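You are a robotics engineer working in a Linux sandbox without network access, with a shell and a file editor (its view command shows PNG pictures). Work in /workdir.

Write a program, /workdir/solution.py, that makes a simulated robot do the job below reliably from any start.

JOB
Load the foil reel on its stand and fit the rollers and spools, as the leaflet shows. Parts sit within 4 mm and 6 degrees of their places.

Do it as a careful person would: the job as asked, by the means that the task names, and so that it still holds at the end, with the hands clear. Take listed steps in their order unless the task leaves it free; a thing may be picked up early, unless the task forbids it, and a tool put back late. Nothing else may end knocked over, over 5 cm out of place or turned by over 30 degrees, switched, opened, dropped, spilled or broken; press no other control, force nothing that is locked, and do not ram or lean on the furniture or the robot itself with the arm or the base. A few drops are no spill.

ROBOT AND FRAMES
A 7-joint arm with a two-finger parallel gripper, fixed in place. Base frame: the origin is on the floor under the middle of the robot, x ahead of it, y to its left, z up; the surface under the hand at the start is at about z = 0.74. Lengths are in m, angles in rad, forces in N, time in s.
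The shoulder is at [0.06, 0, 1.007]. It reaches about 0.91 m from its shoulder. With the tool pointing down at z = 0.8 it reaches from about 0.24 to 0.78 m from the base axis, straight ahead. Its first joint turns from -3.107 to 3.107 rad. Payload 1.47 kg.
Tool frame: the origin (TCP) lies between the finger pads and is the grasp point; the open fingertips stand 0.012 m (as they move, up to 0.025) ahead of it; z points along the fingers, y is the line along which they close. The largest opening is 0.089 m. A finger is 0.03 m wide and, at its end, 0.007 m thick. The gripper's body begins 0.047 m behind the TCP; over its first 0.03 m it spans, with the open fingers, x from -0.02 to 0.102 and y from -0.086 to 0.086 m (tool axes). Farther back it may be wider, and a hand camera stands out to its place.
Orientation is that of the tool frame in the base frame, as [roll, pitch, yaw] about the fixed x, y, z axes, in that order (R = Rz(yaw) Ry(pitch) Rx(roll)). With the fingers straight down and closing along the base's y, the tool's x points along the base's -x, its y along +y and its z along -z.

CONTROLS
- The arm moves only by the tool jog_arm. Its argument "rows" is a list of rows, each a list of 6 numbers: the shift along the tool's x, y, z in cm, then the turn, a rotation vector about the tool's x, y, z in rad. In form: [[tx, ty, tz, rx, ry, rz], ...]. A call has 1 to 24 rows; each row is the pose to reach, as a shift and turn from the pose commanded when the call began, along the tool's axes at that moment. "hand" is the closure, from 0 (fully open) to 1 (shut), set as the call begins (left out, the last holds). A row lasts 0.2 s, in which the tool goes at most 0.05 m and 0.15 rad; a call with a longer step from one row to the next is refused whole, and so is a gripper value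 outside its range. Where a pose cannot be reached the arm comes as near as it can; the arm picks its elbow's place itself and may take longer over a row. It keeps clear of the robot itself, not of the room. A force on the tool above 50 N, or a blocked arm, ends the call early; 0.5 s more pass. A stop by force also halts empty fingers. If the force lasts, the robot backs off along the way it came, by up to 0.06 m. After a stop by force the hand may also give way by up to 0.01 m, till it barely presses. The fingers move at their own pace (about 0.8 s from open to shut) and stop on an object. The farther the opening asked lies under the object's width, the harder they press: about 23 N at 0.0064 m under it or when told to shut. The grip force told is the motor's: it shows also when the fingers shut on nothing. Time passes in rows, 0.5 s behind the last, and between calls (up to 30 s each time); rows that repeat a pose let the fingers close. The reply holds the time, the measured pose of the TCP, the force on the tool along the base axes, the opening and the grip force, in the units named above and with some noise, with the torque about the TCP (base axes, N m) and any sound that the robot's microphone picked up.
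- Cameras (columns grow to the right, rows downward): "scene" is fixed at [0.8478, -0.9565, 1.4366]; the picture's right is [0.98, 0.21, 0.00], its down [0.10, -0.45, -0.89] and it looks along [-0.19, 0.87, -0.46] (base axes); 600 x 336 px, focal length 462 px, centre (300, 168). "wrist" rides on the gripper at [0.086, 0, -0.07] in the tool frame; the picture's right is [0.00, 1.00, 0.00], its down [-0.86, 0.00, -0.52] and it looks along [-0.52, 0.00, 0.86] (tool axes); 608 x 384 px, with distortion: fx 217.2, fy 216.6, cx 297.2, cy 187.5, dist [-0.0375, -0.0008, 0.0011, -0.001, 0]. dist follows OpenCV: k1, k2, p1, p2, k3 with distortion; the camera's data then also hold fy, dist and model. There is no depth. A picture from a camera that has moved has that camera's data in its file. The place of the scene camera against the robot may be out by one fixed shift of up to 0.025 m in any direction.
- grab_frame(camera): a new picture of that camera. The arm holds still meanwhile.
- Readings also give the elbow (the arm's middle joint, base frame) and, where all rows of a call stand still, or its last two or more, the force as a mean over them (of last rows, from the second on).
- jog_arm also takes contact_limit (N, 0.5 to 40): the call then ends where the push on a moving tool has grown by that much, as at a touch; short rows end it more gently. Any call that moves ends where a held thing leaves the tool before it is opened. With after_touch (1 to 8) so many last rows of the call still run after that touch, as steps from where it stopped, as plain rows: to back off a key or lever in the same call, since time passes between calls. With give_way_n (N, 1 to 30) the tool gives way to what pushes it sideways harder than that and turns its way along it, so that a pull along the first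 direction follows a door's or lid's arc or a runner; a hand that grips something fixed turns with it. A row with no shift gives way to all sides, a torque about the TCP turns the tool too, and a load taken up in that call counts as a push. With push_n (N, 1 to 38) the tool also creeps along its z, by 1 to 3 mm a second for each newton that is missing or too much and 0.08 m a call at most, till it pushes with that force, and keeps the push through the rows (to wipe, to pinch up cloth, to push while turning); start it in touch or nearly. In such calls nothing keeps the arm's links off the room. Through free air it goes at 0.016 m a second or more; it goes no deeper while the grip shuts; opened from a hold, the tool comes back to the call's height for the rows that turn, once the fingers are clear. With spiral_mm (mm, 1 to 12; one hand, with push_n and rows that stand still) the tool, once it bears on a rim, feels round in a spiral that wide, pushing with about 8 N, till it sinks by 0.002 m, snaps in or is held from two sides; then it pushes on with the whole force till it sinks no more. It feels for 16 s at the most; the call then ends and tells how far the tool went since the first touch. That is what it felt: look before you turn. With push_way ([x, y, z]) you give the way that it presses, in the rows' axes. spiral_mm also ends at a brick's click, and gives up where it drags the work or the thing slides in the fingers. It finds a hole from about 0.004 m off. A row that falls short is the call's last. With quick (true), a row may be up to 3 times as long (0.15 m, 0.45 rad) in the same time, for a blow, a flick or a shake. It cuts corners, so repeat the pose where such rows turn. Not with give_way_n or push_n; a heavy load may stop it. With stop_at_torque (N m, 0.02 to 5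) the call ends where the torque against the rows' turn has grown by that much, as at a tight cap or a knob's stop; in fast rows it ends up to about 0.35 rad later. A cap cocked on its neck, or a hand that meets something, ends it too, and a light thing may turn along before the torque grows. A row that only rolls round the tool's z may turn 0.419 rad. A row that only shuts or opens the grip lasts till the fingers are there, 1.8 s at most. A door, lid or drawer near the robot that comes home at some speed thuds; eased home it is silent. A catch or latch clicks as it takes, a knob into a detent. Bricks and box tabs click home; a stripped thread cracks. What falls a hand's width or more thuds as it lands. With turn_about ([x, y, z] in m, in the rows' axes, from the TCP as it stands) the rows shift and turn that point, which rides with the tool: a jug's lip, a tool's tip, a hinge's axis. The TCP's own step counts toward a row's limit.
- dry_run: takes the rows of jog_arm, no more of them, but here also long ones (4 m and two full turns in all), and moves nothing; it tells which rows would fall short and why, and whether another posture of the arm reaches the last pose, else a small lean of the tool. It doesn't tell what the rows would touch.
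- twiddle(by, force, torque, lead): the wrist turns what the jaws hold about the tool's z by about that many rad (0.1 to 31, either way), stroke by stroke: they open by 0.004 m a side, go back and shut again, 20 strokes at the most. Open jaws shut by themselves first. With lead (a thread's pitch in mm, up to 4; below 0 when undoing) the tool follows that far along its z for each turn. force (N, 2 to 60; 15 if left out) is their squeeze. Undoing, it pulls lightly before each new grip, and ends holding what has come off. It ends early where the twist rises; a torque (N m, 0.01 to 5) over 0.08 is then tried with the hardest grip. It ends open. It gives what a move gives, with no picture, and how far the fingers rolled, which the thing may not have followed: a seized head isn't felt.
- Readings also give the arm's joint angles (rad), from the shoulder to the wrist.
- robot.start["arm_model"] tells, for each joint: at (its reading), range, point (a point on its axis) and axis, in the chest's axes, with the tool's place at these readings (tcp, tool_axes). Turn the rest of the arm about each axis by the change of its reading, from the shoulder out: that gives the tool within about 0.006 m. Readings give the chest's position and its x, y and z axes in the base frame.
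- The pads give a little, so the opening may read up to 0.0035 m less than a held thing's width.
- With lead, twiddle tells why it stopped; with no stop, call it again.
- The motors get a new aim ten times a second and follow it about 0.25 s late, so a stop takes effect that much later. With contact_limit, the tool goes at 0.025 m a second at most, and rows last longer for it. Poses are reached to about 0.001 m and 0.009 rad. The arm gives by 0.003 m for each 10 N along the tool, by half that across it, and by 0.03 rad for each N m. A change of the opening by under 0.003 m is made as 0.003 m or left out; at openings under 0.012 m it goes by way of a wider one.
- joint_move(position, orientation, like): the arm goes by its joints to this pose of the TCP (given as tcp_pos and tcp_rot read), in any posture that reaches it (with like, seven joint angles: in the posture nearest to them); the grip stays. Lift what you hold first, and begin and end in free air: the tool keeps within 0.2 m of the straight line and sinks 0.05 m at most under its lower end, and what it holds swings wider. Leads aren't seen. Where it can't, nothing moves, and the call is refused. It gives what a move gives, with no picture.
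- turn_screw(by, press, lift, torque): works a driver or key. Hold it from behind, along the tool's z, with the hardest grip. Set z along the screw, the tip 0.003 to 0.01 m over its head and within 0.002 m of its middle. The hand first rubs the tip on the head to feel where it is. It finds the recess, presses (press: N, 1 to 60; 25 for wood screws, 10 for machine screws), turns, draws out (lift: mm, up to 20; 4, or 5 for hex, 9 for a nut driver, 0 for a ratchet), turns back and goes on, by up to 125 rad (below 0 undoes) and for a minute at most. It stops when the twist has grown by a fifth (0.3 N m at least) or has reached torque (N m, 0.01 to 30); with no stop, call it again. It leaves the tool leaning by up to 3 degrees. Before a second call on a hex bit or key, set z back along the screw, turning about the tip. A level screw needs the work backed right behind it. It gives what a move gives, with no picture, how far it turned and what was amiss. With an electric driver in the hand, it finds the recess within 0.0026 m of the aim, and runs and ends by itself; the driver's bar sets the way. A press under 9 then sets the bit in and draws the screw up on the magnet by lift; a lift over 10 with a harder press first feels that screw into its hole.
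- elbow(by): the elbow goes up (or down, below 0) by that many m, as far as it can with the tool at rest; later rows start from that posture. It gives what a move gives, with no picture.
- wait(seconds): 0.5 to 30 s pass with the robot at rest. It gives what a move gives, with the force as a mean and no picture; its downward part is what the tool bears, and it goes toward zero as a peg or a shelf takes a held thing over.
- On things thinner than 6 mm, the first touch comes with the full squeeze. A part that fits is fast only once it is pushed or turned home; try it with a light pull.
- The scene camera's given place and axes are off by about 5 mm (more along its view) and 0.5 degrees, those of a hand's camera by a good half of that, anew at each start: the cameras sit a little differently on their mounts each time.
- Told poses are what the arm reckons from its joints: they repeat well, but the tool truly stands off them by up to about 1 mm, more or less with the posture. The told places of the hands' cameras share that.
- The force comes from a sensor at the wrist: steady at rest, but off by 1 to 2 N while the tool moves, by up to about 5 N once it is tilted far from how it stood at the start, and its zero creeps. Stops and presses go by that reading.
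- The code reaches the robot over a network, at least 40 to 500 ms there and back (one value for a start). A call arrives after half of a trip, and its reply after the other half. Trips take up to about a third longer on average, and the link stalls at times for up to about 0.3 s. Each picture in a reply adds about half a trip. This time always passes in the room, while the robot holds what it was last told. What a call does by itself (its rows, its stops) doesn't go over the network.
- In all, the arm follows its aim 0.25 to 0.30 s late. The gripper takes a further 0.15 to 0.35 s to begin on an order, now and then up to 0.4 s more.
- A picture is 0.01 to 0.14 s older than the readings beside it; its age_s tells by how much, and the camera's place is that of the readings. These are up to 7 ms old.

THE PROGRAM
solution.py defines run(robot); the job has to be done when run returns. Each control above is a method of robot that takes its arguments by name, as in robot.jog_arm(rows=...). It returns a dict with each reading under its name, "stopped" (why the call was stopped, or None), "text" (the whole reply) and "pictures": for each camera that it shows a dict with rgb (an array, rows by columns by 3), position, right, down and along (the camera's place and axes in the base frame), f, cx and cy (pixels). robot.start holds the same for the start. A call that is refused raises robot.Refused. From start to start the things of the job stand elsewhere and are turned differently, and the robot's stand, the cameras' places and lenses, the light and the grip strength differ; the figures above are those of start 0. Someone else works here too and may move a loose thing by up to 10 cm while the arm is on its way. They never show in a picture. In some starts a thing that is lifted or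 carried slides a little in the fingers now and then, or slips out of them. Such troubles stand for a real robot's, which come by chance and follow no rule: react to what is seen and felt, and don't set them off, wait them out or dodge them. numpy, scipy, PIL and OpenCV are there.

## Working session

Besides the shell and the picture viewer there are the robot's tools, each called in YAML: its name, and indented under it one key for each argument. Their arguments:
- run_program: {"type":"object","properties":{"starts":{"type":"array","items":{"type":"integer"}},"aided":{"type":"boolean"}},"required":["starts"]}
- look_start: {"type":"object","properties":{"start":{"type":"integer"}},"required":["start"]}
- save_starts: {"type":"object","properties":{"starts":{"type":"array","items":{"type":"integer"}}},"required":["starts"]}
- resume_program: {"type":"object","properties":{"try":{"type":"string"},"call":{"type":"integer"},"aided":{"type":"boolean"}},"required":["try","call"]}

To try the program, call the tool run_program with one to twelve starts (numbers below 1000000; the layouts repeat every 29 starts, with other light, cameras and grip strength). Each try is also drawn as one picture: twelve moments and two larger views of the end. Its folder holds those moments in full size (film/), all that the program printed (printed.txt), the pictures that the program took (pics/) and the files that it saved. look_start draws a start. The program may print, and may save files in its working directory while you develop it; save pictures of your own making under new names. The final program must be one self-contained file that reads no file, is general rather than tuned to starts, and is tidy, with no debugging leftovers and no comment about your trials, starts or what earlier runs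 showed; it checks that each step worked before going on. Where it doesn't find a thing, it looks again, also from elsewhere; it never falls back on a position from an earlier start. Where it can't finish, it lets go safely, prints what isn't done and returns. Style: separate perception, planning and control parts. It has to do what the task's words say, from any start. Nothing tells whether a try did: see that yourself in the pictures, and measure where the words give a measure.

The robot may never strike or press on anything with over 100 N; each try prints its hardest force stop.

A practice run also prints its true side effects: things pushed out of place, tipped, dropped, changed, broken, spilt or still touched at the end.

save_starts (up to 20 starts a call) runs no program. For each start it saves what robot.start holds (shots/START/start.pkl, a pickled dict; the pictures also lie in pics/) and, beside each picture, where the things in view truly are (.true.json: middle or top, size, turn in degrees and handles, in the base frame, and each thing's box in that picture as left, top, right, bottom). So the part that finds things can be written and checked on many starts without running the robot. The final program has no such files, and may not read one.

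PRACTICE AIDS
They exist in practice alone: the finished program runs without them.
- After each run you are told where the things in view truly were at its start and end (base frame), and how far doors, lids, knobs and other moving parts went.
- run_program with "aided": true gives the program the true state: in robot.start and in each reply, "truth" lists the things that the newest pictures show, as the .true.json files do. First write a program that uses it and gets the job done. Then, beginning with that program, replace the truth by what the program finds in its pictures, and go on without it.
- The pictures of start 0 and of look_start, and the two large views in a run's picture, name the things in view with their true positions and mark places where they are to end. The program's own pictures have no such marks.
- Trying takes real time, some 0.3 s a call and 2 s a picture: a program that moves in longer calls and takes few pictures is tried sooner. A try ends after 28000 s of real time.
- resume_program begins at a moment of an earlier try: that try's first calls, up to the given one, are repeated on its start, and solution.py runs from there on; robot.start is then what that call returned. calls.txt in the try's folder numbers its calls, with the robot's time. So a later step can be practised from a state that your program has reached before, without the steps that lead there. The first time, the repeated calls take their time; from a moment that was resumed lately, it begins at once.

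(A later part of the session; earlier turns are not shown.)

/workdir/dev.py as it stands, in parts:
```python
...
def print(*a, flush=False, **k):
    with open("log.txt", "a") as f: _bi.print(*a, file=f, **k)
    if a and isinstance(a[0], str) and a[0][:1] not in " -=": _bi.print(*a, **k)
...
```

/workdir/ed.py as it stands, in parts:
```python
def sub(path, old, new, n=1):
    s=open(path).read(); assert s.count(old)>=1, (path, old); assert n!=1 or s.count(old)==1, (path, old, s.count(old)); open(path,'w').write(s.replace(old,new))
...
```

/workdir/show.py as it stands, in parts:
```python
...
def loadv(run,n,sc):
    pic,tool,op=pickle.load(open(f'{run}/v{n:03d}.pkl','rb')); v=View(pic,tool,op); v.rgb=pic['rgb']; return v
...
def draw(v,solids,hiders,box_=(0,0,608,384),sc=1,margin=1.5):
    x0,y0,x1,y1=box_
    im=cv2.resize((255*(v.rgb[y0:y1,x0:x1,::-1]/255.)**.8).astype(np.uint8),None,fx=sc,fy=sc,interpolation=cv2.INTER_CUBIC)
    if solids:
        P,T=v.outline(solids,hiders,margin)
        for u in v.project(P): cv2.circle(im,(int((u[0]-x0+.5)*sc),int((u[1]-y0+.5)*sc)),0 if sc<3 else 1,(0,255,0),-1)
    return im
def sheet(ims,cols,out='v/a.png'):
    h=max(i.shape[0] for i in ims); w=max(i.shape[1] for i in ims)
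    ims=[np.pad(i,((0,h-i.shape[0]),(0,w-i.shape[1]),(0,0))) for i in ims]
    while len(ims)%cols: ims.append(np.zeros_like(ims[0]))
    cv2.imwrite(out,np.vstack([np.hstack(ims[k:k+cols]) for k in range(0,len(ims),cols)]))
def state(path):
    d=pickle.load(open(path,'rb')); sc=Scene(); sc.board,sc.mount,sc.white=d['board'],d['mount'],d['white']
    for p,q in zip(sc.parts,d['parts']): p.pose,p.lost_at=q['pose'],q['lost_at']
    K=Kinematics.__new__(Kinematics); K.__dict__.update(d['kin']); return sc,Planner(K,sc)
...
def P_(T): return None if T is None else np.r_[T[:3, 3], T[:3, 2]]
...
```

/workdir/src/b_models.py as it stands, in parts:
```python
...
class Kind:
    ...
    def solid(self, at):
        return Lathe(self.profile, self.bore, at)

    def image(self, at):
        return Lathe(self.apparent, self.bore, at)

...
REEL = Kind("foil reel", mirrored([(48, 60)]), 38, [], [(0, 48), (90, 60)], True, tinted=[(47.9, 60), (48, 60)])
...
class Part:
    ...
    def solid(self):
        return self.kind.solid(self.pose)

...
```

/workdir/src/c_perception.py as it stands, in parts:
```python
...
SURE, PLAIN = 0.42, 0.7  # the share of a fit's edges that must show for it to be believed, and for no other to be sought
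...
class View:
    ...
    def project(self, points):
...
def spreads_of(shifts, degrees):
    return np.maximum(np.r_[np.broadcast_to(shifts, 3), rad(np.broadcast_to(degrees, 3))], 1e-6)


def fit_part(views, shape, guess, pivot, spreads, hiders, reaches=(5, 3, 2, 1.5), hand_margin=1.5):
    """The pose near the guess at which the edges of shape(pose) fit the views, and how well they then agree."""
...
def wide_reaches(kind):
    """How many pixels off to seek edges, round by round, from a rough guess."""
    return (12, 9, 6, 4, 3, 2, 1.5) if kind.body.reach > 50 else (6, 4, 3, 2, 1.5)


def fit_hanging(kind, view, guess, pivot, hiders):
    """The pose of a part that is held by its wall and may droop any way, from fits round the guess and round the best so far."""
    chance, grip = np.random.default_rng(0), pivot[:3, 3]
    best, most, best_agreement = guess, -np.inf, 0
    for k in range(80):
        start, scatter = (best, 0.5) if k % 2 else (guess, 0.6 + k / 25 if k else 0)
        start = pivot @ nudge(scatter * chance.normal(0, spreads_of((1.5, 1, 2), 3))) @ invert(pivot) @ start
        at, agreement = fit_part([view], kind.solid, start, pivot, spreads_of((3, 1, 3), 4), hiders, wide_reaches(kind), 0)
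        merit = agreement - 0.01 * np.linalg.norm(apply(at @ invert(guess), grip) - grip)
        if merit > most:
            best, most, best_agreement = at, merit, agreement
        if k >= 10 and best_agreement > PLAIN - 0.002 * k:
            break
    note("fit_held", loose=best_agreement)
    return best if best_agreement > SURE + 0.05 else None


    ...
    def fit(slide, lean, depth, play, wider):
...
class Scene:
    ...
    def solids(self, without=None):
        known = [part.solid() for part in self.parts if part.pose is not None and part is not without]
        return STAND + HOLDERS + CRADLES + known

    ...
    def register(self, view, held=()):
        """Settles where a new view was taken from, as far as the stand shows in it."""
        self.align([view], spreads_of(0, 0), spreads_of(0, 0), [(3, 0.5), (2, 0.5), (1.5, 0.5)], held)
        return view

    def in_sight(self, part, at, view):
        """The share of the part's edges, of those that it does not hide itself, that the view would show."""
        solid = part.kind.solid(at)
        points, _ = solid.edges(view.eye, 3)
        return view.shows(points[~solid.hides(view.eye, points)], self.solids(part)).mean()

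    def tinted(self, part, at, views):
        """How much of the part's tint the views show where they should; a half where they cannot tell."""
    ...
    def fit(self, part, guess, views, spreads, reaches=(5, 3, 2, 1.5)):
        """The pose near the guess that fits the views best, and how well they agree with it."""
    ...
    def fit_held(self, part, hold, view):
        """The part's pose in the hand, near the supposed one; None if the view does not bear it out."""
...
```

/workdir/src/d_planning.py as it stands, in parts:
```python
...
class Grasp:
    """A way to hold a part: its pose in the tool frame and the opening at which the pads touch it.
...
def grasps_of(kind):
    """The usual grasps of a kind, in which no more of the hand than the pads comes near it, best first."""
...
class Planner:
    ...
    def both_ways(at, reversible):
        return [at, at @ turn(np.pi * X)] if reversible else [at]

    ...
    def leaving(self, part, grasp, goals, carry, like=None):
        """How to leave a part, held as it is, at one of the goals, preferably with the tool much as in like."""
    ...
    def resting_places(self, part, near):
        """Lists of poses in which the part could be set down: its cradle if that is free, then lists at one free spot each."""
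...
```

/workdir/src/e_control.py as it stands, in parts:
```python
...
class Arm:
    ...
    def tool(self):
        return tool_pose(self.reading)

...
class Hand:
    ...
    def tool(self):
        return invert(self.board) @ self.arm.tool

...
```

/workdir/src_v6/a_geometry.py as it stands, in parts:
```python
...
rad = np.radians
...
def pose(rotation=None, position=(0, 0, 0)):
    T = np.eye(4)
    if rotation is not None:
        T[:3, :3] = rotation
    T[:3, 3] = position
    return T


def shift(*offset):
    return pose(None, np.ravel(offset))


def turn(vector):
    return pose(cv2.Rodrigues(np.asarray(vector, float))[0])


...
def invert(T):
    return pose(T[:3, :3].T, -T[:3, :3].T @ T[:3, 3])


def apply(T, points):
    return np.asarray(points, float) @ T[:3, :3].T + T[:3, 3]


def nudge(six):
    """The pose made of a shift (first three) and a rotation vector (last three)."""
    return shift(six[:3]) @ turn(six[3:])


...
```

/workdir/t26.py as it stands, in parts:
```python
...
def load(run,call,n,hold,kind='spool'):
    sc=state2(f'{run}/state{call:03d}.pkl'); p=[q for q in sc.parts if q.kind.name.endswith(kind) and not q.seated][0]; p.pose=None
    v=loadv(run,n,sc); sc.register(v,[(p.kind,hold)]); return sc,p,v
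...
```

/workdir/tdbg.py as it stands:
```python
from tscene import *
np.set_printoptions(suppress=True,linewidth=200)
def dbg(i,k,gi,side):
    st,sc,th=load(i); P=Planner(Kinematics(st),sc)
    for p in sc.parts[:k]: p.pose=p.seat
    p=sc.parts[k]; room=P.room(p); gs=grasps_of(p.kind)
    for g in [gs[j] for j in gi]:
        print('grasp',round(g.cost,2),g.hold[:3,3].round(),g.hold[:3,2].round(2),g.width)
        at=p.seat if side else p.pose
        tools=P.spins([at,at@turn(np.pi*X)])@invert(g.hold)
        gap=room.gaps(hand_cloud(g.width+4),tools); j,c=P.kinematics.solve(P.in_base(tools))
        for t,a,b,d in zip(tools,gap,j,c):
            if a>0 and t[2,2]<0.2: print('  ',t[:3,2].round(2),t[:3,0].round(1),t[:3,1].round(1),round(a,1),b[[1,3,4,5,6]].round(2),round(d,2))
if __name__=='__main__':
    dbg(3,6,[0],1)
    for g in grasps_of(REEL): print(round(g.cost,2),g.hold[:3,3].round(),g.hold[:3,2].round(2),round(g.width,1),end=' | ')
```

```bash
cd /workdir; cat t30.py t33.py show.py; cat src/b_models.py
```

```text
from show import *
run=sys.argv[1]; sc,pl=state(f'{run}/state{sys.argv[2]}.pkl')
if ',' in sys.argv[3]: print('board frame', apply(invert(sc.board),1000*np.array(eval(sys.argv[3]))))
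ims=[]
for n in sys.argv[4:]:
    v=loadv(run,int(n),sc); sc.register(v); ims.append(draw(v,[],[]))
sheet(ims,2)
from show import *
run=sys.argv[1]; sc,pl=state(f'{run}/state{sys.argv[2]}.pkl'); part=sc.parts[int(sys.argv[3])]
a=eval(sys.argv[4]); part.pose=frame(a[:3],unit(np.array(a[3:],float)),Z if abs(a[5])<.9 else X)
ims=[]
for n in sys.argv[5:]:
    v=loadv(run,int(n),sc); sc.register(v); s=part.kind.image(part.pose)
    at,ag=sc.fit(part,part.pose,[v],spreads_of((4,4,.4),(.5,2,6)))
    print(n,round(sc.in_sight(part,part.pose,v),2),P_(at),round(ag,2),round(sc.tinted(part,at,[v]),2))
    s=part.kind.image(at); u=v.project(part.pose[:3,3]); x0,y0=int(np.clip(u[0]-120,0,368)),int(np.clip(u[1]-90,0,204))
    ims.append(draw(v,[s],sc.solids(part)+[s],(x0,y0,x0+240,y0+180),2))
sheet(ims,2)
# show.py run out scale cols view[:x0,y0,x1,y1]...  draws the model over saved views
from tscene import *
def loadv(run,n,sc):
    pic,tool,op=pickle.load(open(f'{run}/v{n:03d}.pkl','rb')); v=View(pic,tool,op); v.rgb=pic['rgb']; return v
def scene_of(run):
    sc=Scene(); sc.board,sc.mount,sc.white=pickle.load(open(f'{run}/cal.pkl','rb'))
    for p in sc.parts: p.pose=p.cradle
    return sc
def draw(v,solids,hiders,box_=(0,0,608,384),sc=1,margin=1.5):
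    x0,y0,x1,y1=box_
    im=cv2.resize((255*(v.rgb[y0:y1,x0:x1,::-1]/255.)**.8).astype(np.uint8),None,fx=sc,fy=sc,interpolation=cv2.INTER_CUBIC)
    if solids:
        P,T=v.outline(solids,hiders,margin)
        for u in v.project(P): cv2.circle(im,(int((u[0]-x0+.5)*sc),int((u[1]-y0+.5)*sc)),0 if sc<3 else 1,(0,255,0),-1)
    return im
def sheet(ims,cols,out='v/a.png'):
    h=max(i.shape[0] for i in ims); w=max(i.shape[1] for i in ims)
    ims=[np.pad(i,((0,h-i.shape[0]),(0,w-i.shape[1]),(0,0))) for i in ims]
    while len(ims)%cols: ims.append(np.zeros_like(ims[0]))
    cv2.imwrite(out,np.vstack([np.hstack(ims[k:k+cols]) for k in range(0,len(ims),cols)]))
def state(path):
    d=pickle.load(open(path,'rb')); sc=Scene(); sc.board,sc.mount,sc.white=d['board'],d['mount'],d['white']
    for p,q in zip(sc.parts,d['parts']): p.pose,p.lost_at=q['pose'],q['lost_at']
    K=Kinematics.__new__(Kinematics); K.__dict__.update(d['kin']); return sc,Planner(K,sc)
def note(*a,**k): pass
def P_(T): return None if T is None else np.r_[T[:3, 3], T[:3, 2]]
np.set_printoptions(precision=2,suppress=True,linewidth=200)
if __name__=='__main__':
    run=sys.argv[1]; sc=scene_of(run); ims=[]
    for n in sys.argv[3:]:
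        v=loadv(run,int(n),sc); sc.register(v); ims.append(draw(v,STAND+HOLDERS+[p.solid() for p in sc.parts if p.pose is not None],sc.solids()))
    sheet(ims,int(sys.argv[2]))
_p=P_


# =============================================================================
# Models of the stand, the parts and the hand
# =============================================================================

TABLE_Z, PLATE_Z = -12.0, 12.0
BOARD_LEVEL = 740 - TABLE_Z  # the board's rough height over the floor
BOARD_HALF = np.array([440.0, 175.0])
SHAFT_Y, SHAFT_Z, SHAFT_ROOT, SHAFT_TIP = 80.3, 95.0, -115.3, 80.4
PIN_HOLE = np.array([64.5, SHAFT_Y, SHAFT_Z + 6.8])
FEED_X, FEED_HALF = -31.5, 58.6
FORK_Y, FORK_Z = (-9.8, -54.9), 35.6
POST_Y, POST_TOP = -95.0, 46.0


def on_shaft(x, facing=1):
    return frame([x, SHAFT_Y, SHAFT_Z], facing * X, Z)


def stand_solids():
    plate = Prism([(-123, -111.7), (83, -111.7), (94.6, -100.2), (94.6, 120.6), (83, 132.1),
                   (-123, 132.1), (-134.6, 120.6), (-134.6, -100.2)], 0, PLATE_Z)
    flank = [(47.6, PLATE_Z), (31.9, 114.4), (15.1, 128.7)]
    upright = Prism([(SHAFT_Y + y, z) for y, z in flank] + [(SHAFT_Y - y, z) for y, z in flank[::-1]],
                    -128.6, -115.8, ALONG_X)
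    solids = [plate, upright, box(FEED_X - 35.1, FEED_X + 35.1, -105, -87, PLATE_Z, PLATE_Z),
              Lathe([(SHAFT_ROOT, 10), (58.7, 10)], at=on_shaft(0)),
              box(58.7, 70.3, SHAFT_Y - 6.8, SHAFT_Y + 6.8, SHAFT_Z - 6.8, SHAFT_Z + 6.8),
              Lathe([(0, 2.9)], at=shift(PIN_HOLE)),
              Lathe([(70.3, 10), (76.2, 10), (SHAFT_TIP, 5.8)], at=on_shaft(0))]
    tooth = [(4.4, FORK_Z), (11.9, FORK_Z), (11.9, 51.7), (7, 51.7), (4.4, 47.8)]
    for x in (FEED_X - FEED_HALF, FEED_X + FEED_HALF):
        solids.append(box(x - 2.8, x + 2.8, -71.8, 7, PLATE_Z, FORK_Z))
        solids.append(Lathe([(PLATE_Z, 3.9), (POST_TOP - 1.1, 3.9), (POST_TOP, 2.8)], at=shift(x, POST_Y, 0)))
        for fork, side in itertools.product(FORK_Y, (-1, 1)):
            solids.append(Prism([(fork + side * y, z) for y, z in tooth], x - 2.8, x + 2.8, ALONG_X))
    return solids


def holder_solids():
    """The pin's block and the spools' pegs on the board."""
    return [box(160.2, 180, -109.8, -90, 0, 25.8), Lathe([(0, 3)], at=shift(170.1, -99.9, 25.8)),
            Lathe([(0, 3.5), (12.8, 3.5)], at=shift(330.3, 60.3, 0)),
            Lathe([(0, 3.5), (12.8, 3.5)], at=shift(390.3, 60.3, 0))]


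def cradle_solids():
    """Rough outlines of the wooden chocks that the larger parts wait in."""
    return [box(-198, -174, -116, -88, 0, 14), box(-190, -182, -127, -77, 0, 8),
            box(-345, -315, -70, -39, 0, 4), box(-345, -315, -135, -104, 0, 4), box(246, 264, -120, -80, 0, 6),
            box(-241, -187, 48, 92, 0, 18), box(-232, -222, 30, 110, 0, 12),
            box(322, 376, -107, -63, 0, 18), box(357, 367, -125, -45, 0, 12), box(-393, -297, 22, 113, 0, 12)]


STAND, HOLDERS, CRADLES = stand_solids(), holder_solids(), cradle_solids()
BOARD = box(-BOARD_HALF[0], BOARD_HALF[0], -BOARD_HALF[1], BOARD_HALF[1], TABLE_Z, 0)
BOARD_RIM = box(-BOARD_HALF[0], BOARD_HALF[0], -BOARD_HALF[1], BOARD_HALF[1], -1.2, -1.2)
TABLE = box(-1500, 1500, -1200, 900, -200, TABLE_Z)
LEAFLET_LEFT = -90.0
KEEP_OUT = [Prism([(180, TABLE_Z), (365, 265), (700, 265), (700, TABLE_Z)], LEAFLET_LEFT, 700, ALONG_X),
            box(-1000, LEAFLET_LEFT, 380, 700, TABLE_Z, 265),
            box(-1000, -470, -60, 700, TABLE_Z, 45)]  # the leaflet and the clutter behind the board, the tray beside it


def on_free_table(spot):
    """Whether a part could lie at the spot, on the board or on the table round it."""
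    return -560 < spot[0] < 600 and -230 < spot[1] < (400 if spot[0] < LEAFLET_LEFT else 280)


class Kind:
    """A sort of part: its shape, where it may be gripped, and how it comes to rest.

    sections are (from z, to z, radius) of the stretches that the pads may hold;
    rests are (tilt of the part's z from upright, height of its middle), those to set it down in first;
    balance is the z of its centre of mass; tinted is the profile of its coloured portion, if that is not all of it;
    apparent is the profile that its edges show from some way off, if that is not the true one.
    """

    def __init__(self, name, profile, bore, sections, rests, reversible, balance=0.0, tinted=None, apparent=None):
        self.name, self.profile, self.apparent, self.bore = name, profile, apparent or profile, bore
        self.sections, self.rests, self.reversible, self.balance = sections, rests, reversible, balance
        self.body, self.tinted = Lathe(profile, bore), Lathe(tinted or profile, bore)
        self.radius = self.body.profile[:, 1].max()
        self.half_length = self.body.profile[-1, 0]
        self.cloud = self.body.surface(max(3.0, self.radius / 6))
        self.skin = self.tinted.surface(max(2.0, self.radius / 12))
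        if reversible and tinted:
            self.skin = np.vstack([self.skin, self.skin * [1, 1, -1]])

    def solid(self, at):
        return Lathe(self.profile, self.bore, at)

    def image(self, at):
        return Lathe(self.apparent, self.bore, at)

    def attitudes(self):
        """Poses that point its axis every way, each with whether it rests like that on a flat top."""
        resting = [tilt for tilt, _ in self.rests]
        most = 90 if self.reversible and self is not REEL else 180
        tilts = resting + [tilt for tilt in range(0, most + 1, 15) if min(abs(tilt - rest) for rest in resting) > 7]
        counts = [max(1, round((36 if tilt in resting else 24) * np.sin(rad(tilt)))) for tilt in tilts]
        return [(turn(2 * np.pi * k / count * Z) @ turn(rad(tilt) * Y), tilt in resting)
                for tilt, count in zip(tilts, counts) for k in range(count // 2 if tilt == most == 90 else count)]


def mirrored(half):
    return [(-z, r) for z, r in half[::-1]] + half


CORK = Kind("cork brake disc", mirrored([(3.1, 30), (4, 29.2)]), 10.3, [(-3.2, 3.2, 30)],
            [(90, 30), (0, 4)], True)
CONE = Kind("core cone", [(-36.5, 18), (-14.5, 18), (-14.5, 54), (-9.5, 54), (-9.5, 37.3), (25.6, 37.3), (36.5, 30.9)],
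            11.4, [(-9.5, 25.6, 37.3), (-36.5, -14.5, 18)], [(180, 36.5), (0, 36.5), (116, 44.4), (31, 40.5), (90, 54)],
            False, 5.0)
REEL = Kind("foil reel", mirrored([(48, 60)]), 38, [], [(0, 48), (90, 60)], True, tinted=[(47.9, 60), (48, 60)])
COLLAR = Kind("brass collar", mirrored([(7.1, 19), (8, 18.2)]), 10.2, [(-7.2, 7.2, 19)], [(90, 19), (0, 8)], True)
PIN_HEAD = [(-27, 7), (-24.6, 9), (-12.1, 9)]
PIN = Kind("lock pin", PIN_HEAD + [(-12.1, 3.9), (3.2, 3.9), (3.2, 2.2), (26.9, 2.2)], 0,
           [(-25, -12.5, 9)], [(90, 9), (99, 7), (0, 27)], False, -12.0, PIN_HEAD,
           PIN_HEAD + [(-12.1, 2.15), (3.2, 2.15), (3.2, 1.2), (26.9, 1.2)])  # the bright streak along its polished shank
ROLLER = Kind("guide roller", mirrored([(53.4, 11), (53.4, 4), (65.6, 4)]), 0,
              [(-53, 53, 11), (-53, -25, 11), (25, 53, 11)], [(90, 11)], True)
SPOOL = Kind("edge spool", mirrored([(12.8, 9.6), (12.8, 12.7), (15, 12.7)]), 4.4, [(-15, 15, 12.9)],
             [(0, 15), (90, 12.9)], True)


class Part:
    """One part of the job: its seat, the straight run that leads there, and what is known of it.

    A part whose seat leaves the fingers little room is let go short of it, for the next one to press home.
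    """

    def __init__(self, kind, seat, way, run, cradle=None, short=0.0):
        self.kind, self.seat, self.way, self.run, self.short = kind, seat, way, run, short
        self.goal = shift(-short * way) @ seat
        self.lead_in = [shift(-run * way)]  # the corners of the path to the goal, as moves away from it
        self.threaded = abs(way @ X) > 0.5
        self.cradle = cradle  # where the board has a cradle for it: the first place to look
        self.pose = None      # as last seen; None while it is in the hand or not yet found
        self.lost_at = None   # where it went missing

    def solid(self):
        return self.kind.solid(self.pose)

    def lose(self, at):
        self.pose, self.lost_at = None, at[:3, 3] * [1, 1, 0]

    def errors(self, at):
        """How far a pose lies before the seat and beside the way to it, and by how many degrees it leans."""
        offset = self.seat[:3, 3] - at[:3, 3]
        lean = np.degrees(angle_between(at[:3, 2], self.seat[:3, 2]))
        return (offset @ self.way, np.linalg.norm(np.cross(offset, self.way)),
                min(lean, 180 - lean) if self.kind.reversible else lean)

    def home_from(self, at):
        """The least move that takes it from a pose near its run to its goal."""
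        axis = self.goal[:3, 2] * np.sign(self.goal[:3, 2] @ at[:3, 2])
        return frame(self.goal[:3, 3], axis, at[:3, 0]) @ invert(at)

    @property
    def seated(self):
        if self.pose is None:
            return False
        before, beside, lean = self.errors(self.pose)
        return np.hypot(before, beside) < 3.2 + self.short and lean < 5.5 and (self.kind is not COLLAR or before < 1.4)

    @property
    def cradled(self):
        return self.cradle is not None and np.linalg.norm((self.pose - self.cradle)[:3, 3]) < 5

    @property
    def engaged(self):
        """Whether it sits somewhere on its way to the seat."""
        before, beside, lean = self.errors(self.pose)
        return -5 < before < self.run - 10 and beside < 5 and lean < 10 and self.kind is not ROLLER


def job_parts():
    """The parts in the leaflet's order."""
    def threaded(kind, x, cradle, facing=1, short=0.0):
        run = SHAFT_TIP + 10 + kind.half_length - x - short
        return Part(kind, on_shaft(x, facing), -X, run, frame(cradle, facing * X, Z), short)

    parts = [threaded(CORK, -111.3, (-186.2, -101.8, 30), short=1.8), threaded(CONE, -70.8, (-215.5, 70.2, 54)),
             threaded(REEL, -32.3, (-344.6, 66.8, 60)), threaded(CONE, 6.2, (350.6, -85, 54), -1),
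             threaded(COLLAR, 50.7, (255.1, -99.7, 19)), Part(PIN, frame(PIN_HOLE + 3.2 * Z, -Z, X), -Z, 33)]
    reel, mouth = parts[2], shift(parts[2].goal[:3, 3] - REEL.half_length * X)
    reel.run = 58  # its wide core takes the shaft at a slant, which spares the arm's reach
    reel.lead_in = [shift(reel.run * X), shift(186, -8, 0) @ mouth @ turn(-rad(18) * Z) @ invert(mouth)]
    for fork, cradle in zip(FORK_Y, (-54.2, -119.3)):
        parts.append(Part(ROLLER, frame([FEED_X, fork, FORK_Z + 4], X, Z), -Z, 26, frame([-330.3, cradle, 11], X, Z)))
    for side in (-1, 1):
        parts.append(Part(SPOOL, shift(FEED_X + side * FEED_HALF, POST_Y, PLATE_Z + 15), -Z, 41))
    return parts


MAX_OPENING, PAD_HALF, PAD_LENGTH, LINK = 89.0, 15.0, 37.0, 55.0


def link_angle(opening):
    return np.arcsin((opening / 2 - 9) / LINK)


def tip_ahead(opening):
    """How far the fingertips stand ahead of the TCP."""
    return LINK * np.cos(link_angle(opening)) - 30


def hull_of_discs(centres, radius):
    angles = np.arange(8) * np.pi / 4
    ring = radius * np.column_stack([np.cos(angles), np.sin(angles)])
    return cv2.convexHull((np.array(centres)[:, None] + ring).reshape(-1, 2).astype(np.float32))[:, 0]


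def finger_solids(opening):
    """The pad, its backing and the links of both fingers, in the tool frame."""
    tip = np.array([opening / 2, tip_ahead(opening)])
    swing = link_angle(opening) + rad(22)

    def finger(*corners):
        return tip + np.array(corners) * [1, -1]

    knuckle = [(35, -91), np.array([35, -91]) + 49.6 * np.array([np.sin(swing), np.cos(swing)]), finger((26, 61))[0]]
    pieces = [(finger((0, 0), (7, 0), (7, 39), (0, 39)), PAD_HALF),
              (finger((7, 7), (14.5, 7), (14.5, 42), (7, 42)), 9),
              (finger((4, 40), (15, 39), (33, 56), (33, 66), (22, 69), (4, 52)), 13),
              (hull_of_discs([(20, -76), finger((11, 46))[0]], 6.5), 14), (hull_of_discs(knuckle, 7.5), 7)]
    return [Prism(polygon * [side, 1], -half, half, ALONG_X) for polygon, half in pieces for side in (-1, 1)]


ACROSS_Y = frame([0, 0, 0], -Y, X)  # turns a solid's xy plane into the xz plane
HOUSING = Prism([(-20, -47), (22, -47), (25, -77), (38, -150), (-38, -150), (-23, -77)], -52, 52, ACROSS_Y)
FITTINGS = [box(-57, -25, -22, 22, -122, -78),
            Prism([(30, -126), (30, -112), (74, -75), (97, -61), (112, -85), (89, -100)], -15, 15, ACROSS_Y)]


@functools.lru_cache(maxsize=None)
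def _hand_cloud(opening):
    fingers = [solid.surface(3.5 if k < 4 else 6) for k, solid in enumerate(finger_solids(opening))]
    return np.vstack(fingers + [solid.surface(11) for solid in [HOUSING] + FITTINGS])


def hand_cloud(opening):
    """Points on the hand's surface, in the tool frame."""
    return _hand_cloud(int(round(opening)))
```

```bash
cd /workdir; for f in runs/02[4-9]_*/log.txt runs/03*/log.txt; do if grep -q "check foil reel at=\[.* 4[0-9]\.[0-9]* .* -\?1\.  *\] d" $f; then echo "#### $f"; awk '/^-- call/{p=($0 ~ /foil reel/)} p' $f | grep "^foil\|^== \|held d\|^-- \|confirm\|FORCED" | cut -c1-170 | sed 's/  */ /g'; fi; done | head -230
```

```text
#### runs/030_start207/log.txt
-- call 92 t=240: foil reel
== foil reel 0.6s G0.2 w26.1 [ 28.03 -57.62 37.88 -0.68 0.27 -0.68] take z[-0.68 0.73 0.06] x[-0.68 -0.66 0.31] c1.2 leave z[-0.68 0.73 0.06] x[-0.68 -0.66 0.3
foil reel: it slipped out of the fingers.
-- call 112 t=287: foil reel
== foil reel 0.6s G0.2 w26.1 [-28.03 57.62 37.88 0.68 -0.27 -0.68] take z[ 0.73 0.05 -0.68] x[ 0.66 -0.33 0.68] c6.3 leave z[-0.68 0.73 0.06] x[ 0.68 0.66 -0.3
 held d=[ 1.1 -2.21 15.46 7.01 11.85 2.37] agree=0.3 t=0.78
foil reel: it lies badly in the hand.
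 held d=[-4.88 -3.23 2.53 2.66 -2.65 2.17] agree=0.85 t=0.62
 held d=[-1.41 -1.21 1.28 1.36 -0.13 0.97] agree=0.84 t=0.56
 held d=[-1.28 -2.07 2.93 2.5 0.2 1.76] agree=0.86 t=0.56
 held d=[-1.98 -2.45 2.55 2.42 0.5 1.7 ] agree=0.82 t=0.61
-- call 171 t=401: foil reel
== foil reel 0.6s G0.2 w26.1 [-28.03 57.62 37.88 0.68 -0.27 -0.68] take z[-0.7 0.2 -0.68] x[-0.51 0.52 0.68] c6.3 leave z[-0.68 0.73 0.06] x[ 0.68 0.66 -0.3
 held d=None agree=0.3 t=5.52
foil reel: it does not show in the hand as it should.
 held d=[-14.49 -4.07 10.56 5.76 -1.46 6.28] agree=0.39 t=0.69
 held d=[-4.97 -5.68 5.11 4.88 1.26 4.88] agree=0.95 t=0.58
 held d=[-0.57 -0.33 0.8 0.47 0.31 0.47] agree=0.95 t=0.6
-- call 211 t=482: foil reel
== foil reel 0.6s G0.2 w26.1 [-28.03 57.62 37.88 0.68 -0.27 -0.68] take z[-0.73 0.1 -0.68] x[-0.58 0.45 0.68] c6.3 leave z[-0.68 0.73 0.06] x[ 0.68 0.66 -0.3
 held d=None agree=0.29 t=4.39
foil reel: it does not show in the hand as it should.
 held d=[-14.6 -4.12 11.05 5.88 -1.15 6.35] agree=0.36 t=0.57
 held d=[-4.59 -5.03 5.76 4.69 1.07 4.72] agree=0.95 t=0.57
 held d=[-1.59 -4.56 4.47 3.35 0.51 3.37] agree=0.93 t=0.61
 held d=[-0.98 -0.46 0.66 0.2 0. 0.2 ] agree=0.92 t=0.47
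-- call 253 t=564: foil reel
== foil reel 0.5s G0.2 w26.1 [-28.03 57.62 37.88 0.68 -0.27 -0.68] take z[-0.73 0.04 -0.68] x[-0.61 0.4 0.68] c6.3 leave z[-0.68 0.73 0.06] x[ 0.68 0.66 -0.3
 held d=None agree=0.3 t=4.95
foil reel: it does not show in the hand as it should.
-- call 278 t=620: foil reel
== foil reel 0.7s G1.1 w25.8 [-32.37 57.28 35.3 0.74 -0.25 -0.62] take z[-0.46 0.81 -0.37] x[ 0.8 0.2 -0.56] c2.6 leave z[-0.62 0.77 0.16] x[ 0.74 0.64 -0.1
 held d=[-0.27 0.29 2.32 1.75 2.2 1.2 ] agree=0.84 t=0.67
 held d=[-0.05 -0.44 0.28 0.06 -0.04 0.08] agree=0.86 t=0.77
 held d=[-0.01 0.07 0.06 -0.03 0.01 -0.04] agree=0.87 t=0.74
 confirm errors=[0.97 1.4 0.46] seated=True
```

```bash
cd /workdir; export OMP_NUM_THREADS=1 OPENBLAS_NUM_THREADS=1; python t30.py runs/030_start207 171 0 24 32 39 47 && python - <<'E'
import cv2
im=cv2.imread('/workdir/v/a.png'); cv2.imwrite('/workdir/v/a.png',cv2.resize(im,None,fx=.8,fy=.8,interpolation=cv2.INTER_AREA))
E
```

```text
(no output)
```

View /workdir/v/a.png

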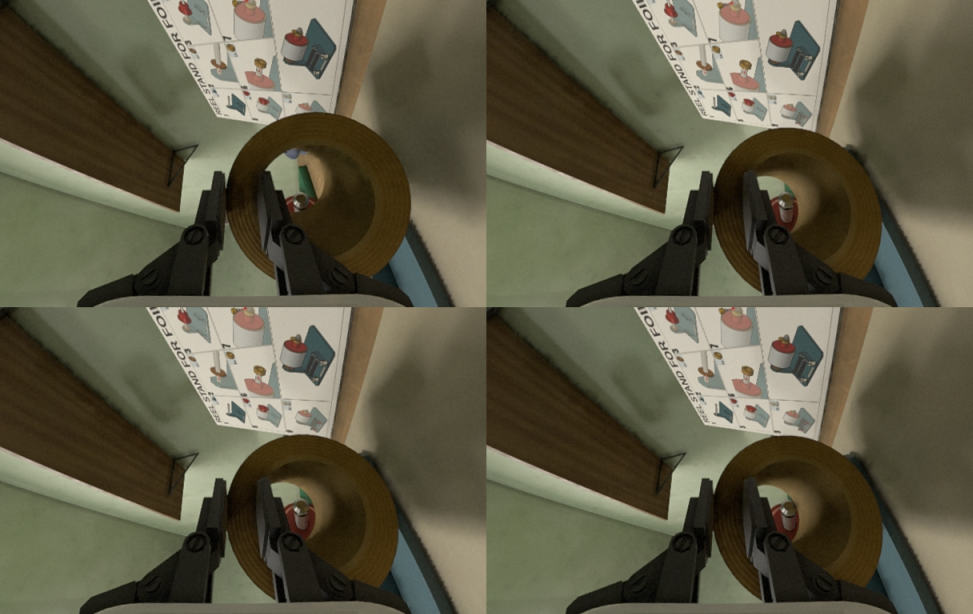

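```bash
cd /workdir; export OMP_NUM_THREADS=1 OPENBLAS_NUM_THREADS=1; cat tscene.py | head -20; cat > t42.py <<'E'
from show import *
run='runs/030_start207'
sc,pl=state(f'{run}/state171.pkl'); part=sc.parts[2]; part.pose=None
g=[g for g in grasps_of(REEL) if np.abs(g.hold[:3,3]-[-28.03,57.62,37.88]).max()<.1][0]
ims=[]
for n in (24,32,39,47):
    v=loadv(run,n,sc); sc.register(v,[(REEL,g.hold)])
    guess=v.tool@g.hold
    out=[]
    for gx,gz in ((0,15),(-10,15),(10,15),(0,0)):
      pivot=v.tool@shift(gx,0,gz)
      for a in range(-48,49,6):
       for b in (-8,0,8):
        start=pivot@turn(rad(a)*Y)@turn(rad(b)*Z)@invert(pivot)@guess
        at,ag=fit_part([v],REEL.solid,start,pivot,spreads_of((3,1,3),4),sc.solids(part),wide_reaches(REEL),0)
        d=invert(v.tool)@at; rot=np.degrees(np.cross(g.hold[:3,2],d[:3,2]))
        out.append((ag,gx,gz,a,b,d[:3,3]-g.hold[:3,3],rot,at))
    out.sort(key=lambda o:-o[0])
    print(n, 'up in tool',v.tool[2,:3])
    for o in out[:4]: print('  ',*[np.round(x,2) for x in o[:-1]], P_(o[-1]))
    s=REEL.solid(out[0][-1]); ims.append(draw(v,[s],[s],(200,100,560,384),1,0))
sheet(ims,2)
E
time python t42.py
```

```text
import sys,pickle,json,time,os
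def note(*a,**k): pass
for f in ('a_geometry','b_models','c_perception','d_planning'):
    if os.path.exists(f'src/{f}.py'): exec(compile(open(f'src/{f}.py').read(),f'src/{f}.py','exec'))
def things(i):
    th=[]
    for c in ('scene','wrist'):
        for t in json.load(open(f'shots/{i}/pics/000_{c}.true.json'))['things']:
            if not any(u['name']==t['name'] and u['centre']==t['centre'] for u in th): th.append(t)
    return th
def true_board(th):
    b=[t for t in th if 'cork' in t['name']][0]
    R=turn(rad(b['yaw']-90)*Z)
    return shift(1000*np.array(b['centre']))@R@shift(186.2,101.8,-30)
class TS: pass
def load(i):
    th=things(i); st=pickle.load(open(f'shots/{i}/start.pkl','rb'))
    sc=TS(); sc.board=true_board(th); sc.parts=job_parts(); Bi=invert(sc.board)
    for p in sc.parts: p.pose=p.cradle
    sp=[p for p in sc.parts if p.kind is SPOOL]
24 up in tool [-0.31 -0.95  0.07]
   0.87 10 15 12 8 [ 0.07 -2.15 14.9 ] [ 6.89 11.91  2.21] [145.21  72.12  98.23   0.85  -0.52  -0.07]
   0.87 10 15 6 8 [ 0.05 -2.16 14.89] [ 6.9  11.85  2.24] [145.19  72.1   98.25   0.85  -0.52  -0.07]
   0.87 0 0 12 8 [ 0.06 -2.16 14.89] [ 6.9  11.89  2.23] [145.21  72.11  98.24   0.85  -0.52  -0.07]
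   0.87 0 15 18 8 [ 0.1  -2.18 14.89] [ 6.94 11.94  2.24] [145.24  72.13  98.26   0.85  -0.52  -0.07]
32 up in tool [-0.3  -0.95  0.06]
   0.32 0 0 6 8 [-6.41 -0.13  7.28] [3.83 5.35 1.73] [143.12  60.91  96.74   0.91  -0.42  -0.04]
   0.3 0 15 6 8 [-6.33 -0.38  7.39] [4.17 5.45 2.02] [143.21  61.06  96.96   0.91  -0.42  -0.05]
   0.3 10 15 6 8 [-7.81 -0.84  8.09] [4.43 4.6  2.63] [141.79  61.11  97.89   0.91  -0.41  -0.06]
   0.3 0 0 12 8 [-5.18 -0.25  7.43] [4.25 7.25 1.4 ] [144.15  61.56  96.49   0.89  -0.45  -0.04]
39 up in tool [-0.31 -0.95  0.06]
   0.33 10 15 6 8 [-9.38 -1.11  8.23] [4.46 4.09 2.85] [139.19  61.18 100.     0.92  -0.39  -0.08]
   0.31 0 0 6 8 [-5.67  0.77  6.08] [2.8  6.2  0.36] [142.69  60.65  96.93   0.91  -0.42  -0.02]
   0.31 0 15 6 8 [-7.24 -0.18  7.23] [3.78 5.66 1.56] [141.16  61.11  98.39   0.91  -0.42  -0.05]
   0.3 0 15 12 8 [-6.11 -0.82  7.95] [4.81 8.21 1.58] [142.02  62.27  98.69   0.89  -0.46  -0.05]
47 up in tool [-0.31 -0.95  0.07]
   0.3 10 15 6 8 [-9.59 -1.35  7.62] [4.42 2.02 3.62] [138.97  62.08 100.81   0.93  -0.36  -0.1 ]
   0.29 0 15 6 8 [-9.14 -1.72  7.75] [5.04 2.53 4.05] [139.41  62.41 101.03   0.92  -0.37  -0.11]
   0.28 0 0 -24 -8 [ -4.3    4.19 -10.66] [ -8.38 -21.48   0.06] [149.41  47.35  92.63   1.     0.09   0.03]
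   0.28 10 15 -30 -8 [  0.9    4.65 -17.15] [ -9.99 -25.78   0.15] [156.42  43.62  90.11   0.98   0.18   0.03]
real	1m6.554s
user	1m0.934s
sys	0m0.302s
```

```bash
cd /workdir; export OMP_NUM_THREADS=1 OPENBLAS_NUM_THREADS=1; cat > t42.py <<'E'
from show import *
run='runs/030_start207'
sc,pl=state(f'{run}/state171.pkl'); part=sc.parts[2]; part.pose=None
g=[g for g in grasps_of(REEL) if np.abs(g.hold[:3,3]-[-28.03,57.62,37.88]).max()<.1][0]
ims=[]; R=np.random.default_rng(0)
for n in (32,47):
    v=loadv(run,n,sc); sc.register(v,[(REEL,g.hold)])
    guess=v.tool@g.hold
    out=[]
    for k in range(250):
        pivot=v.tool@shift(0,0,15)
        start=pivot@nudge(R.normal(0,spreads_of((10,2,10),(8,12,8))))@invert(pivot)@guess
        at,ag=fit_part([v],REEL.solid,start,pivot,spreads_of((5,2,5),6),sc.solids(part),wide_reaches(REEL),0)
        d=invert(v.tool)@at; rot=np.degrees(np.cross(g.hold[:3,2],d[:3,2]))
        out.append((ag,k,d[:3,3]-g.hold[:3,3],rot,at))
    out.sort(key=lambda o:-o[0])
    print(n, 'up in tool',v.tool[2,:3])
    for o in out[:6]: print('  ',*[np.round(x,2) for x in o[:-1]], P_(o[-1]))
    s=REEL.solid(out[0][-1]); ims.append(draw(v,[s],[s],(260,130,520,384),2,0))
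sheet(ims,2)
E
time python t42.py
```

```text
32 up in tool [-0.3  -0.95  0.06]
   0.78 100 [-18.68  -7.69  10.06] [ 9.13 -5.32 11.23] [133.71  58.93 107.83   0.93  -0.26  -0.26]
   0.78 6 [-18.7   -7.7   10.03] [ 9.13 -5.39 11.25] [133.7   58.89 107.84   0.93  -0.25  -0.26]
   0.78 88 [-18.68  -7.73  10.02] [ 9.18 -5.37 11.29] [133.73  58.89 107.86   0.93  -0.26  -0.26]
   0.78 191 [-18.75  -7.57  10.12] [ 8.99 -5.34 11.09] [133.58  58.94 107.74   0.93  -0.26  -0.25]
   0.77 105 [-18.74  -7.55  10.15] [ 8.99 -5.27 11.06] [133.57  58.98 107.72   0.93  -0.26  -0.25]
   0.77 169 [-18.74  -7.56  10.15] [ 8.99 -5.28 11.07] [133.58  58.97 107.73   0.93  -0.26  -0.25]
47 up in tool [-0.31 -0.95  0.07]
   0.78 233 [-18.93  -7.42   8.66] [ 8.5  -6.78 11.17] [132.46  59.54 109.55   0.94  -0.22  -0.27]
   0.78 35 [-18.98  -7.31   8.74] [ 8.38 -6.73 11.03] [132.36  59.58 109.47   0.94  -0.23  -0.26]
   0.78 162 [-18.95  -7.38   8.67] [ 8.45 -6.8  11.12] [132.43  59.54 109.52   0.94  -0.22  -0.27]
   0.78 54 [-18.95  -7.33   8.73] [ 8.42 -6.7  11.06] [132.39  59.59 109.48   0.94  -0.23  -0.26]
   0.78 143 [-18.96  -7.38   8.67] [ 8.45 -6.82 11.13] [132.42  59.54 109.52   0.94  -0.22  -0.27]
   0.78 215 [-18.92  -7.43   8.65] [ 8.53 -6.77 11.19] [132.48  59.54 109.56   0.94  -0.22  -0.27]
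real	0m36.705s
user	0m34.015s
sys	0m0.285s
```

View /workdir/v/a.png

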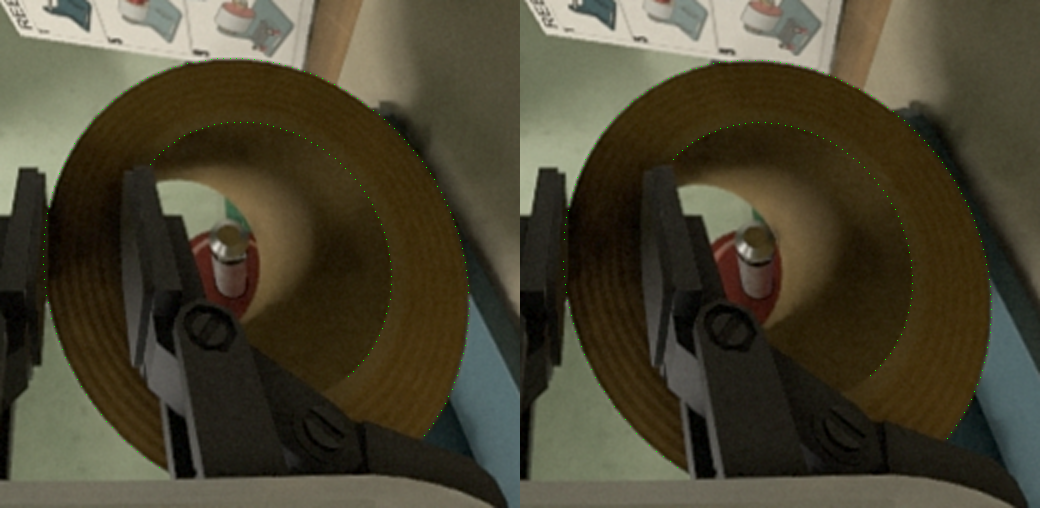

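```bash
cd /workdir; export OMP_NUM_THREADS=1 OPENBLAS_NUM_THREADS=1; cat ed.py; cat > t43.py <<'E'
from show import *
run='runs/030_start207'
sc,pl=state(f'{run}/state171.pkl'); part=sc.parts[2]
plan=pl.plan(part); g,take,leave=plan; part.pose=None
for n in (24,32,39,47):
    v=loadv(run,n,sc); sc.register(v,[(REEL,g.hold)])
    t=time.time(); h=sc.fit_held(part,g.hold,v); t=time.time()-t
    if h is None: print(n,None,t); continue
    G=Grasp(h,g.width,top=g.top)
    lv=pl.leaving(part,G,pl.both_ways(part.goal,True),leave.carry,leave)
    grip=np.array([0,0,15.]); 
    print(n,round(t,1),h[:3,3]-g.hold[:3,3],'grip moved',apply(h@invert(g.hold),grip)-grip,None if lv is None else (lv.tool[:3,2],lv.tool[:3,0],lv.cost))
    print('  cradle',[None if (m:=pl.leaving(part,G,pl.both_ways(p[0],True),pl.UP)) is None else (m.tool[:3,2],m.cost) for p in pl.resting_places(part,v.tool[:3,3])[:1]])
E
python - <<'E'
from ed import *
sub(C,'''    for k in range(80):
        start, scatter = (best, 0.5) if k % 2 else (guess, 0.6 + k / 25 if k else 0)
        start = pivot @ nudge(scatter * chance.normal(0, spreads_of((1.5, 1, 2), 3))) @ invert(pivot) @ start
''','''    for k in range(240):
        start, scatter = (best, 0.5) if k % 2 and best_agreement > SURE else (guess, min(0.6 + k / 20, 4.5) if k else 0)
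        start = pivot @ nudge(scatter * chance.normal(0, spreads_of((2, 0.7, 2), 3))) @ invert(pivot) @ start
''')
sub(C,"if k >= 10 and best_agreement > PLAIN - 0.002 * k:","if k >= 10 and best_agreement > max(PLAIN - 0.002 * k, SURE + 0.12):")
E
python t43.py
```

```text
def sub(path, old, new, n=1):
    s=open(path).read(); assert s.count(old)>=1, (path, old); assert n!=1 or s.count(old)==1, (path, old, s.count(old)); open(path,'w').write(s.replace(old,new))
def between_(path, a, b, new):
    s=open(path).read(); assert s.count(a)==1,(path,a,s.count(a)); i=s.index(a); j=len(s) if b is None else s.index(b,i+1); open(path,'w').write(s[:i]+new+s[j:])
A,B,C,D,E_,F=[f'src/{x}.py' for x in ('a_geometry','b_models','c_perception','d_planning','e_control','f_job')]
24 1.2 [ 0.05 -2.13 14.9 ] grip moved [-1.26  2.61  4.32] None
  cradle [None]
32 8.8 [-18.72  -7.69  10.02] grip moved [-7.19  3.11  3.39] (array([-0.63,  0.77, -0.1 ]), array([ 0.77,  0.63, -0.11]), 0.0)
  cradle [(array([-0.63,  0.76,  0.12]), np.float64(2.137242522420693))]
39 5.4 [-18.34  -5.73   9.64] grip moved [-14.07   2.96  -2.01] (array([-0.64,  0.76, -0.08]), array([ 0.76,  0.63, -0.15]), 0.0)
  cradle [(array([ 0.64, -0.16, -0.75]), np.float64(6.076280422590029))]
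47 9.4 [-18.94  -7.42   8.63] grip moved [-6.98  3.    3.19] (array([-0.61,  0.78, -0.1 ]), array([ 0.79,  0.6 , -0.11]), 0.0)
  cradle [(array([-0.61,  0.78,  0.13]), np.float64(1.765131955528652))]
```

```bash
cd /workdir; export OMP_NUM_THREADS=1 OPENBLAS_NUM_THREADS=1; cat treel.py; python - <<'E'
import pickle
d=pickle.load(open('/workdir/reelviews.pkl','rb')); print(len(d), d[0] if len(str(d[0]))<900 else str(d[0])[:900])
E
```

```text
from tdbg import *
kind=REEL; seat=job_parts()[2].seat
shaft=[s for s in STAND[3:7] if s.reach>3]
def G(skew,deep):
    a=rad(skew); camera=inner=1
    half_chord = PAD_HALF / np.cos(a) + deep * np.tan(a) / 2 if deep>=0 else None
    if half_chord>36: return None
    level = np.sqrt(kind.bore ** 2 - half_chord ** 2); width = kind.radius - level
    pointing = np.array([np.sin(a) * camera, 0, -np.cos(a)])
    tip = np.array([camera * (half_chord - PAD_HALF * np.cos(a)), level + width / 2, kind.half_length - deep - PAD_HALF * np.sin(a)])
    tool = frame(tip - tip_ahead(width) * pointing, pointing, -camera * inner * np.cross(Y, pointing))
    return Grasp(invert(tool),width)
for skew in (30,35,40,45,50,55,60):
    s=f'{skew}: '
    for deep in (0,2,4,6,8,12):
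        g=G(skew,deep)
        if g is None: continue
        r=[]
        for sp in (0,5):
            c=hand_cloud(g.width+sp); P=apply(seat@invert(g.hold),c); d=np.min([x.distance(P) for x in shaft],0); r.append(d.min())
        own=kind.solid(g.hold).distance(c).min()
        s+=f' d{deep} w{g.width:.0f} {r[0]:.1f}/{r[1]:.1f} at{(c[d.argmin()]-[0,(g.width+5)/2*np.sign(c[d.argmin()][1]),tip_ahead(g.width+5)]).round().astype(int).tolist()} o{own:.1f}|'
    print(s)
126 ('runs/017_start58', 85, 17, array([[ -0.70710678,   0.18946869,  -0.68125004,  28.02975443],
       [  0.        ,   0.96343304,   0.26794919, -57.61734488],
       [  0.70710678,   0.18946869,  -0.68125004,  37.88042341],
       [  0.        ,   0.        ,   0.        ,   1.        ]]), 0, 'fit_held loose=0.79')
```

```bash
cd /workdir; export OMP_NUM_THREADS=1 OPENBLAS_NUM_THREADS=1; ls runs/030_start199/state*; cat > t44.py <<'E'
from show import *
import glob
run='runs/030_start199'
sc,pl=state(sorted(glob.glob(f'{run}/state*.pkl'))[-1]); part=sc.parts[0]; sc.parts[-1].pose=sc.parts[-1].seat
print(P_(part.pose),P_(part.seat))
ims=[];vs=[]
for n in (69,70,71):
    v=loadv(run,n,sc); sc.register(v); vs.append(v)
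    at,ag=sc.fit(part,part.pose,[v],spreads_of(3,3))
    print(n,round(sc.in_sight(part,part.pose,v),2),P_(at),round(ag,2),round(sc.tinted(part,at,[v]),2))
    s=part.kind.image(part.pose); u=v.project(part.pose[:3,3]); x0,y0=int(np.clip(u[0]-50,0,508)),int(np.clip(u[1]-50,0,284))
    ims.append(draw(v,[s],sc.solids(part)+[s],(x0,y0,x0+100,y0+100),3))
sheet(ims,3)
E
python t44.py; grep "cork" runs/030_start199/log.txt | cut -c1-150 | tail -12
```

```text
runs/030_start199/state019.pkl
runs/030_start199/state042.pkl
runs/030_start199/state093.pkl
runs/030_start199/state127.pkl
runs/030_start199/state167.pkl
runs/030_start199/state197.pkl
runs/030_start199/state231.pkl
runs/030_start199/state257.pkl
runs/030_start199/state294.pkl
runs/030_start199/state313.pkl
runs/030_start199/state347.pkl
runs/030_start199/state379.pkl
runs/030_start199/state514.pkl
[-107.54   80.3    95.12    1.      0.     -0.03] [-111.3   80.3   95.     1.     0.     0. ]
69 0.0 [-107.54   80.3    95.12    1.      0.     -0.03] 0.0 0.5
70 0.8 [-107.31   82.12   97.22    1.     -0.02   -0.07] 0.16 0.46
71 0.74 [-109.79   79.66   94.54    1.      0.07   -0.07] 0.24 0.31
    check cork brake disc at=[-186.1  -101.83   29.88    1.      0.      0.  ] d=[0.2  0.22 0.08] agree=0.63
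    check cork brake disc at=[-186.1  -101.85   29.79    1.      0.      0.  ] d=[ 0.01 -0.02 -0.08] agree=0.61
cork brake disc: it slipped out of the fingers.
-- call 42 t=119: cork brake disc
    search cork brake disc at=[131.68  83.33   4.    -0.    -0.     1.  ] t=0.51
    check cork brake disc at=[131.64  83.66   4.12   0.     0.     1.  ] d=[-0.   -0.05  0.12] agree=0.67
== cork brake disc 1.2s G2.4 w60.0 [-13.     0.    18.33   0.87   0.    -0.5 ] take z[-0.81  0.32 -0.5 ] x[-0.46  0.19  0.87] c1.6 leave z[-0.5   0.  
    check cork brake disc at=[131.63  83.61   4.02   0.01   0.     1.  ] d=[-0.   -0.05 -0.1 ] agree=0.71
    check cork brake disc at=[131.67  83.6    4.18   0.01   0.01   1.  ] d=[ 0.04 -0.01  0.15] agree=0.69
    check cork brake disc at=[-107.54   80.3    95.12    1.      0.     -0.03] d=[ 2.17 -0.11  0.07] agree=0.74
    check cork brake disc at=None d=None agree=0.24
    final cork brake disc errors=None
```

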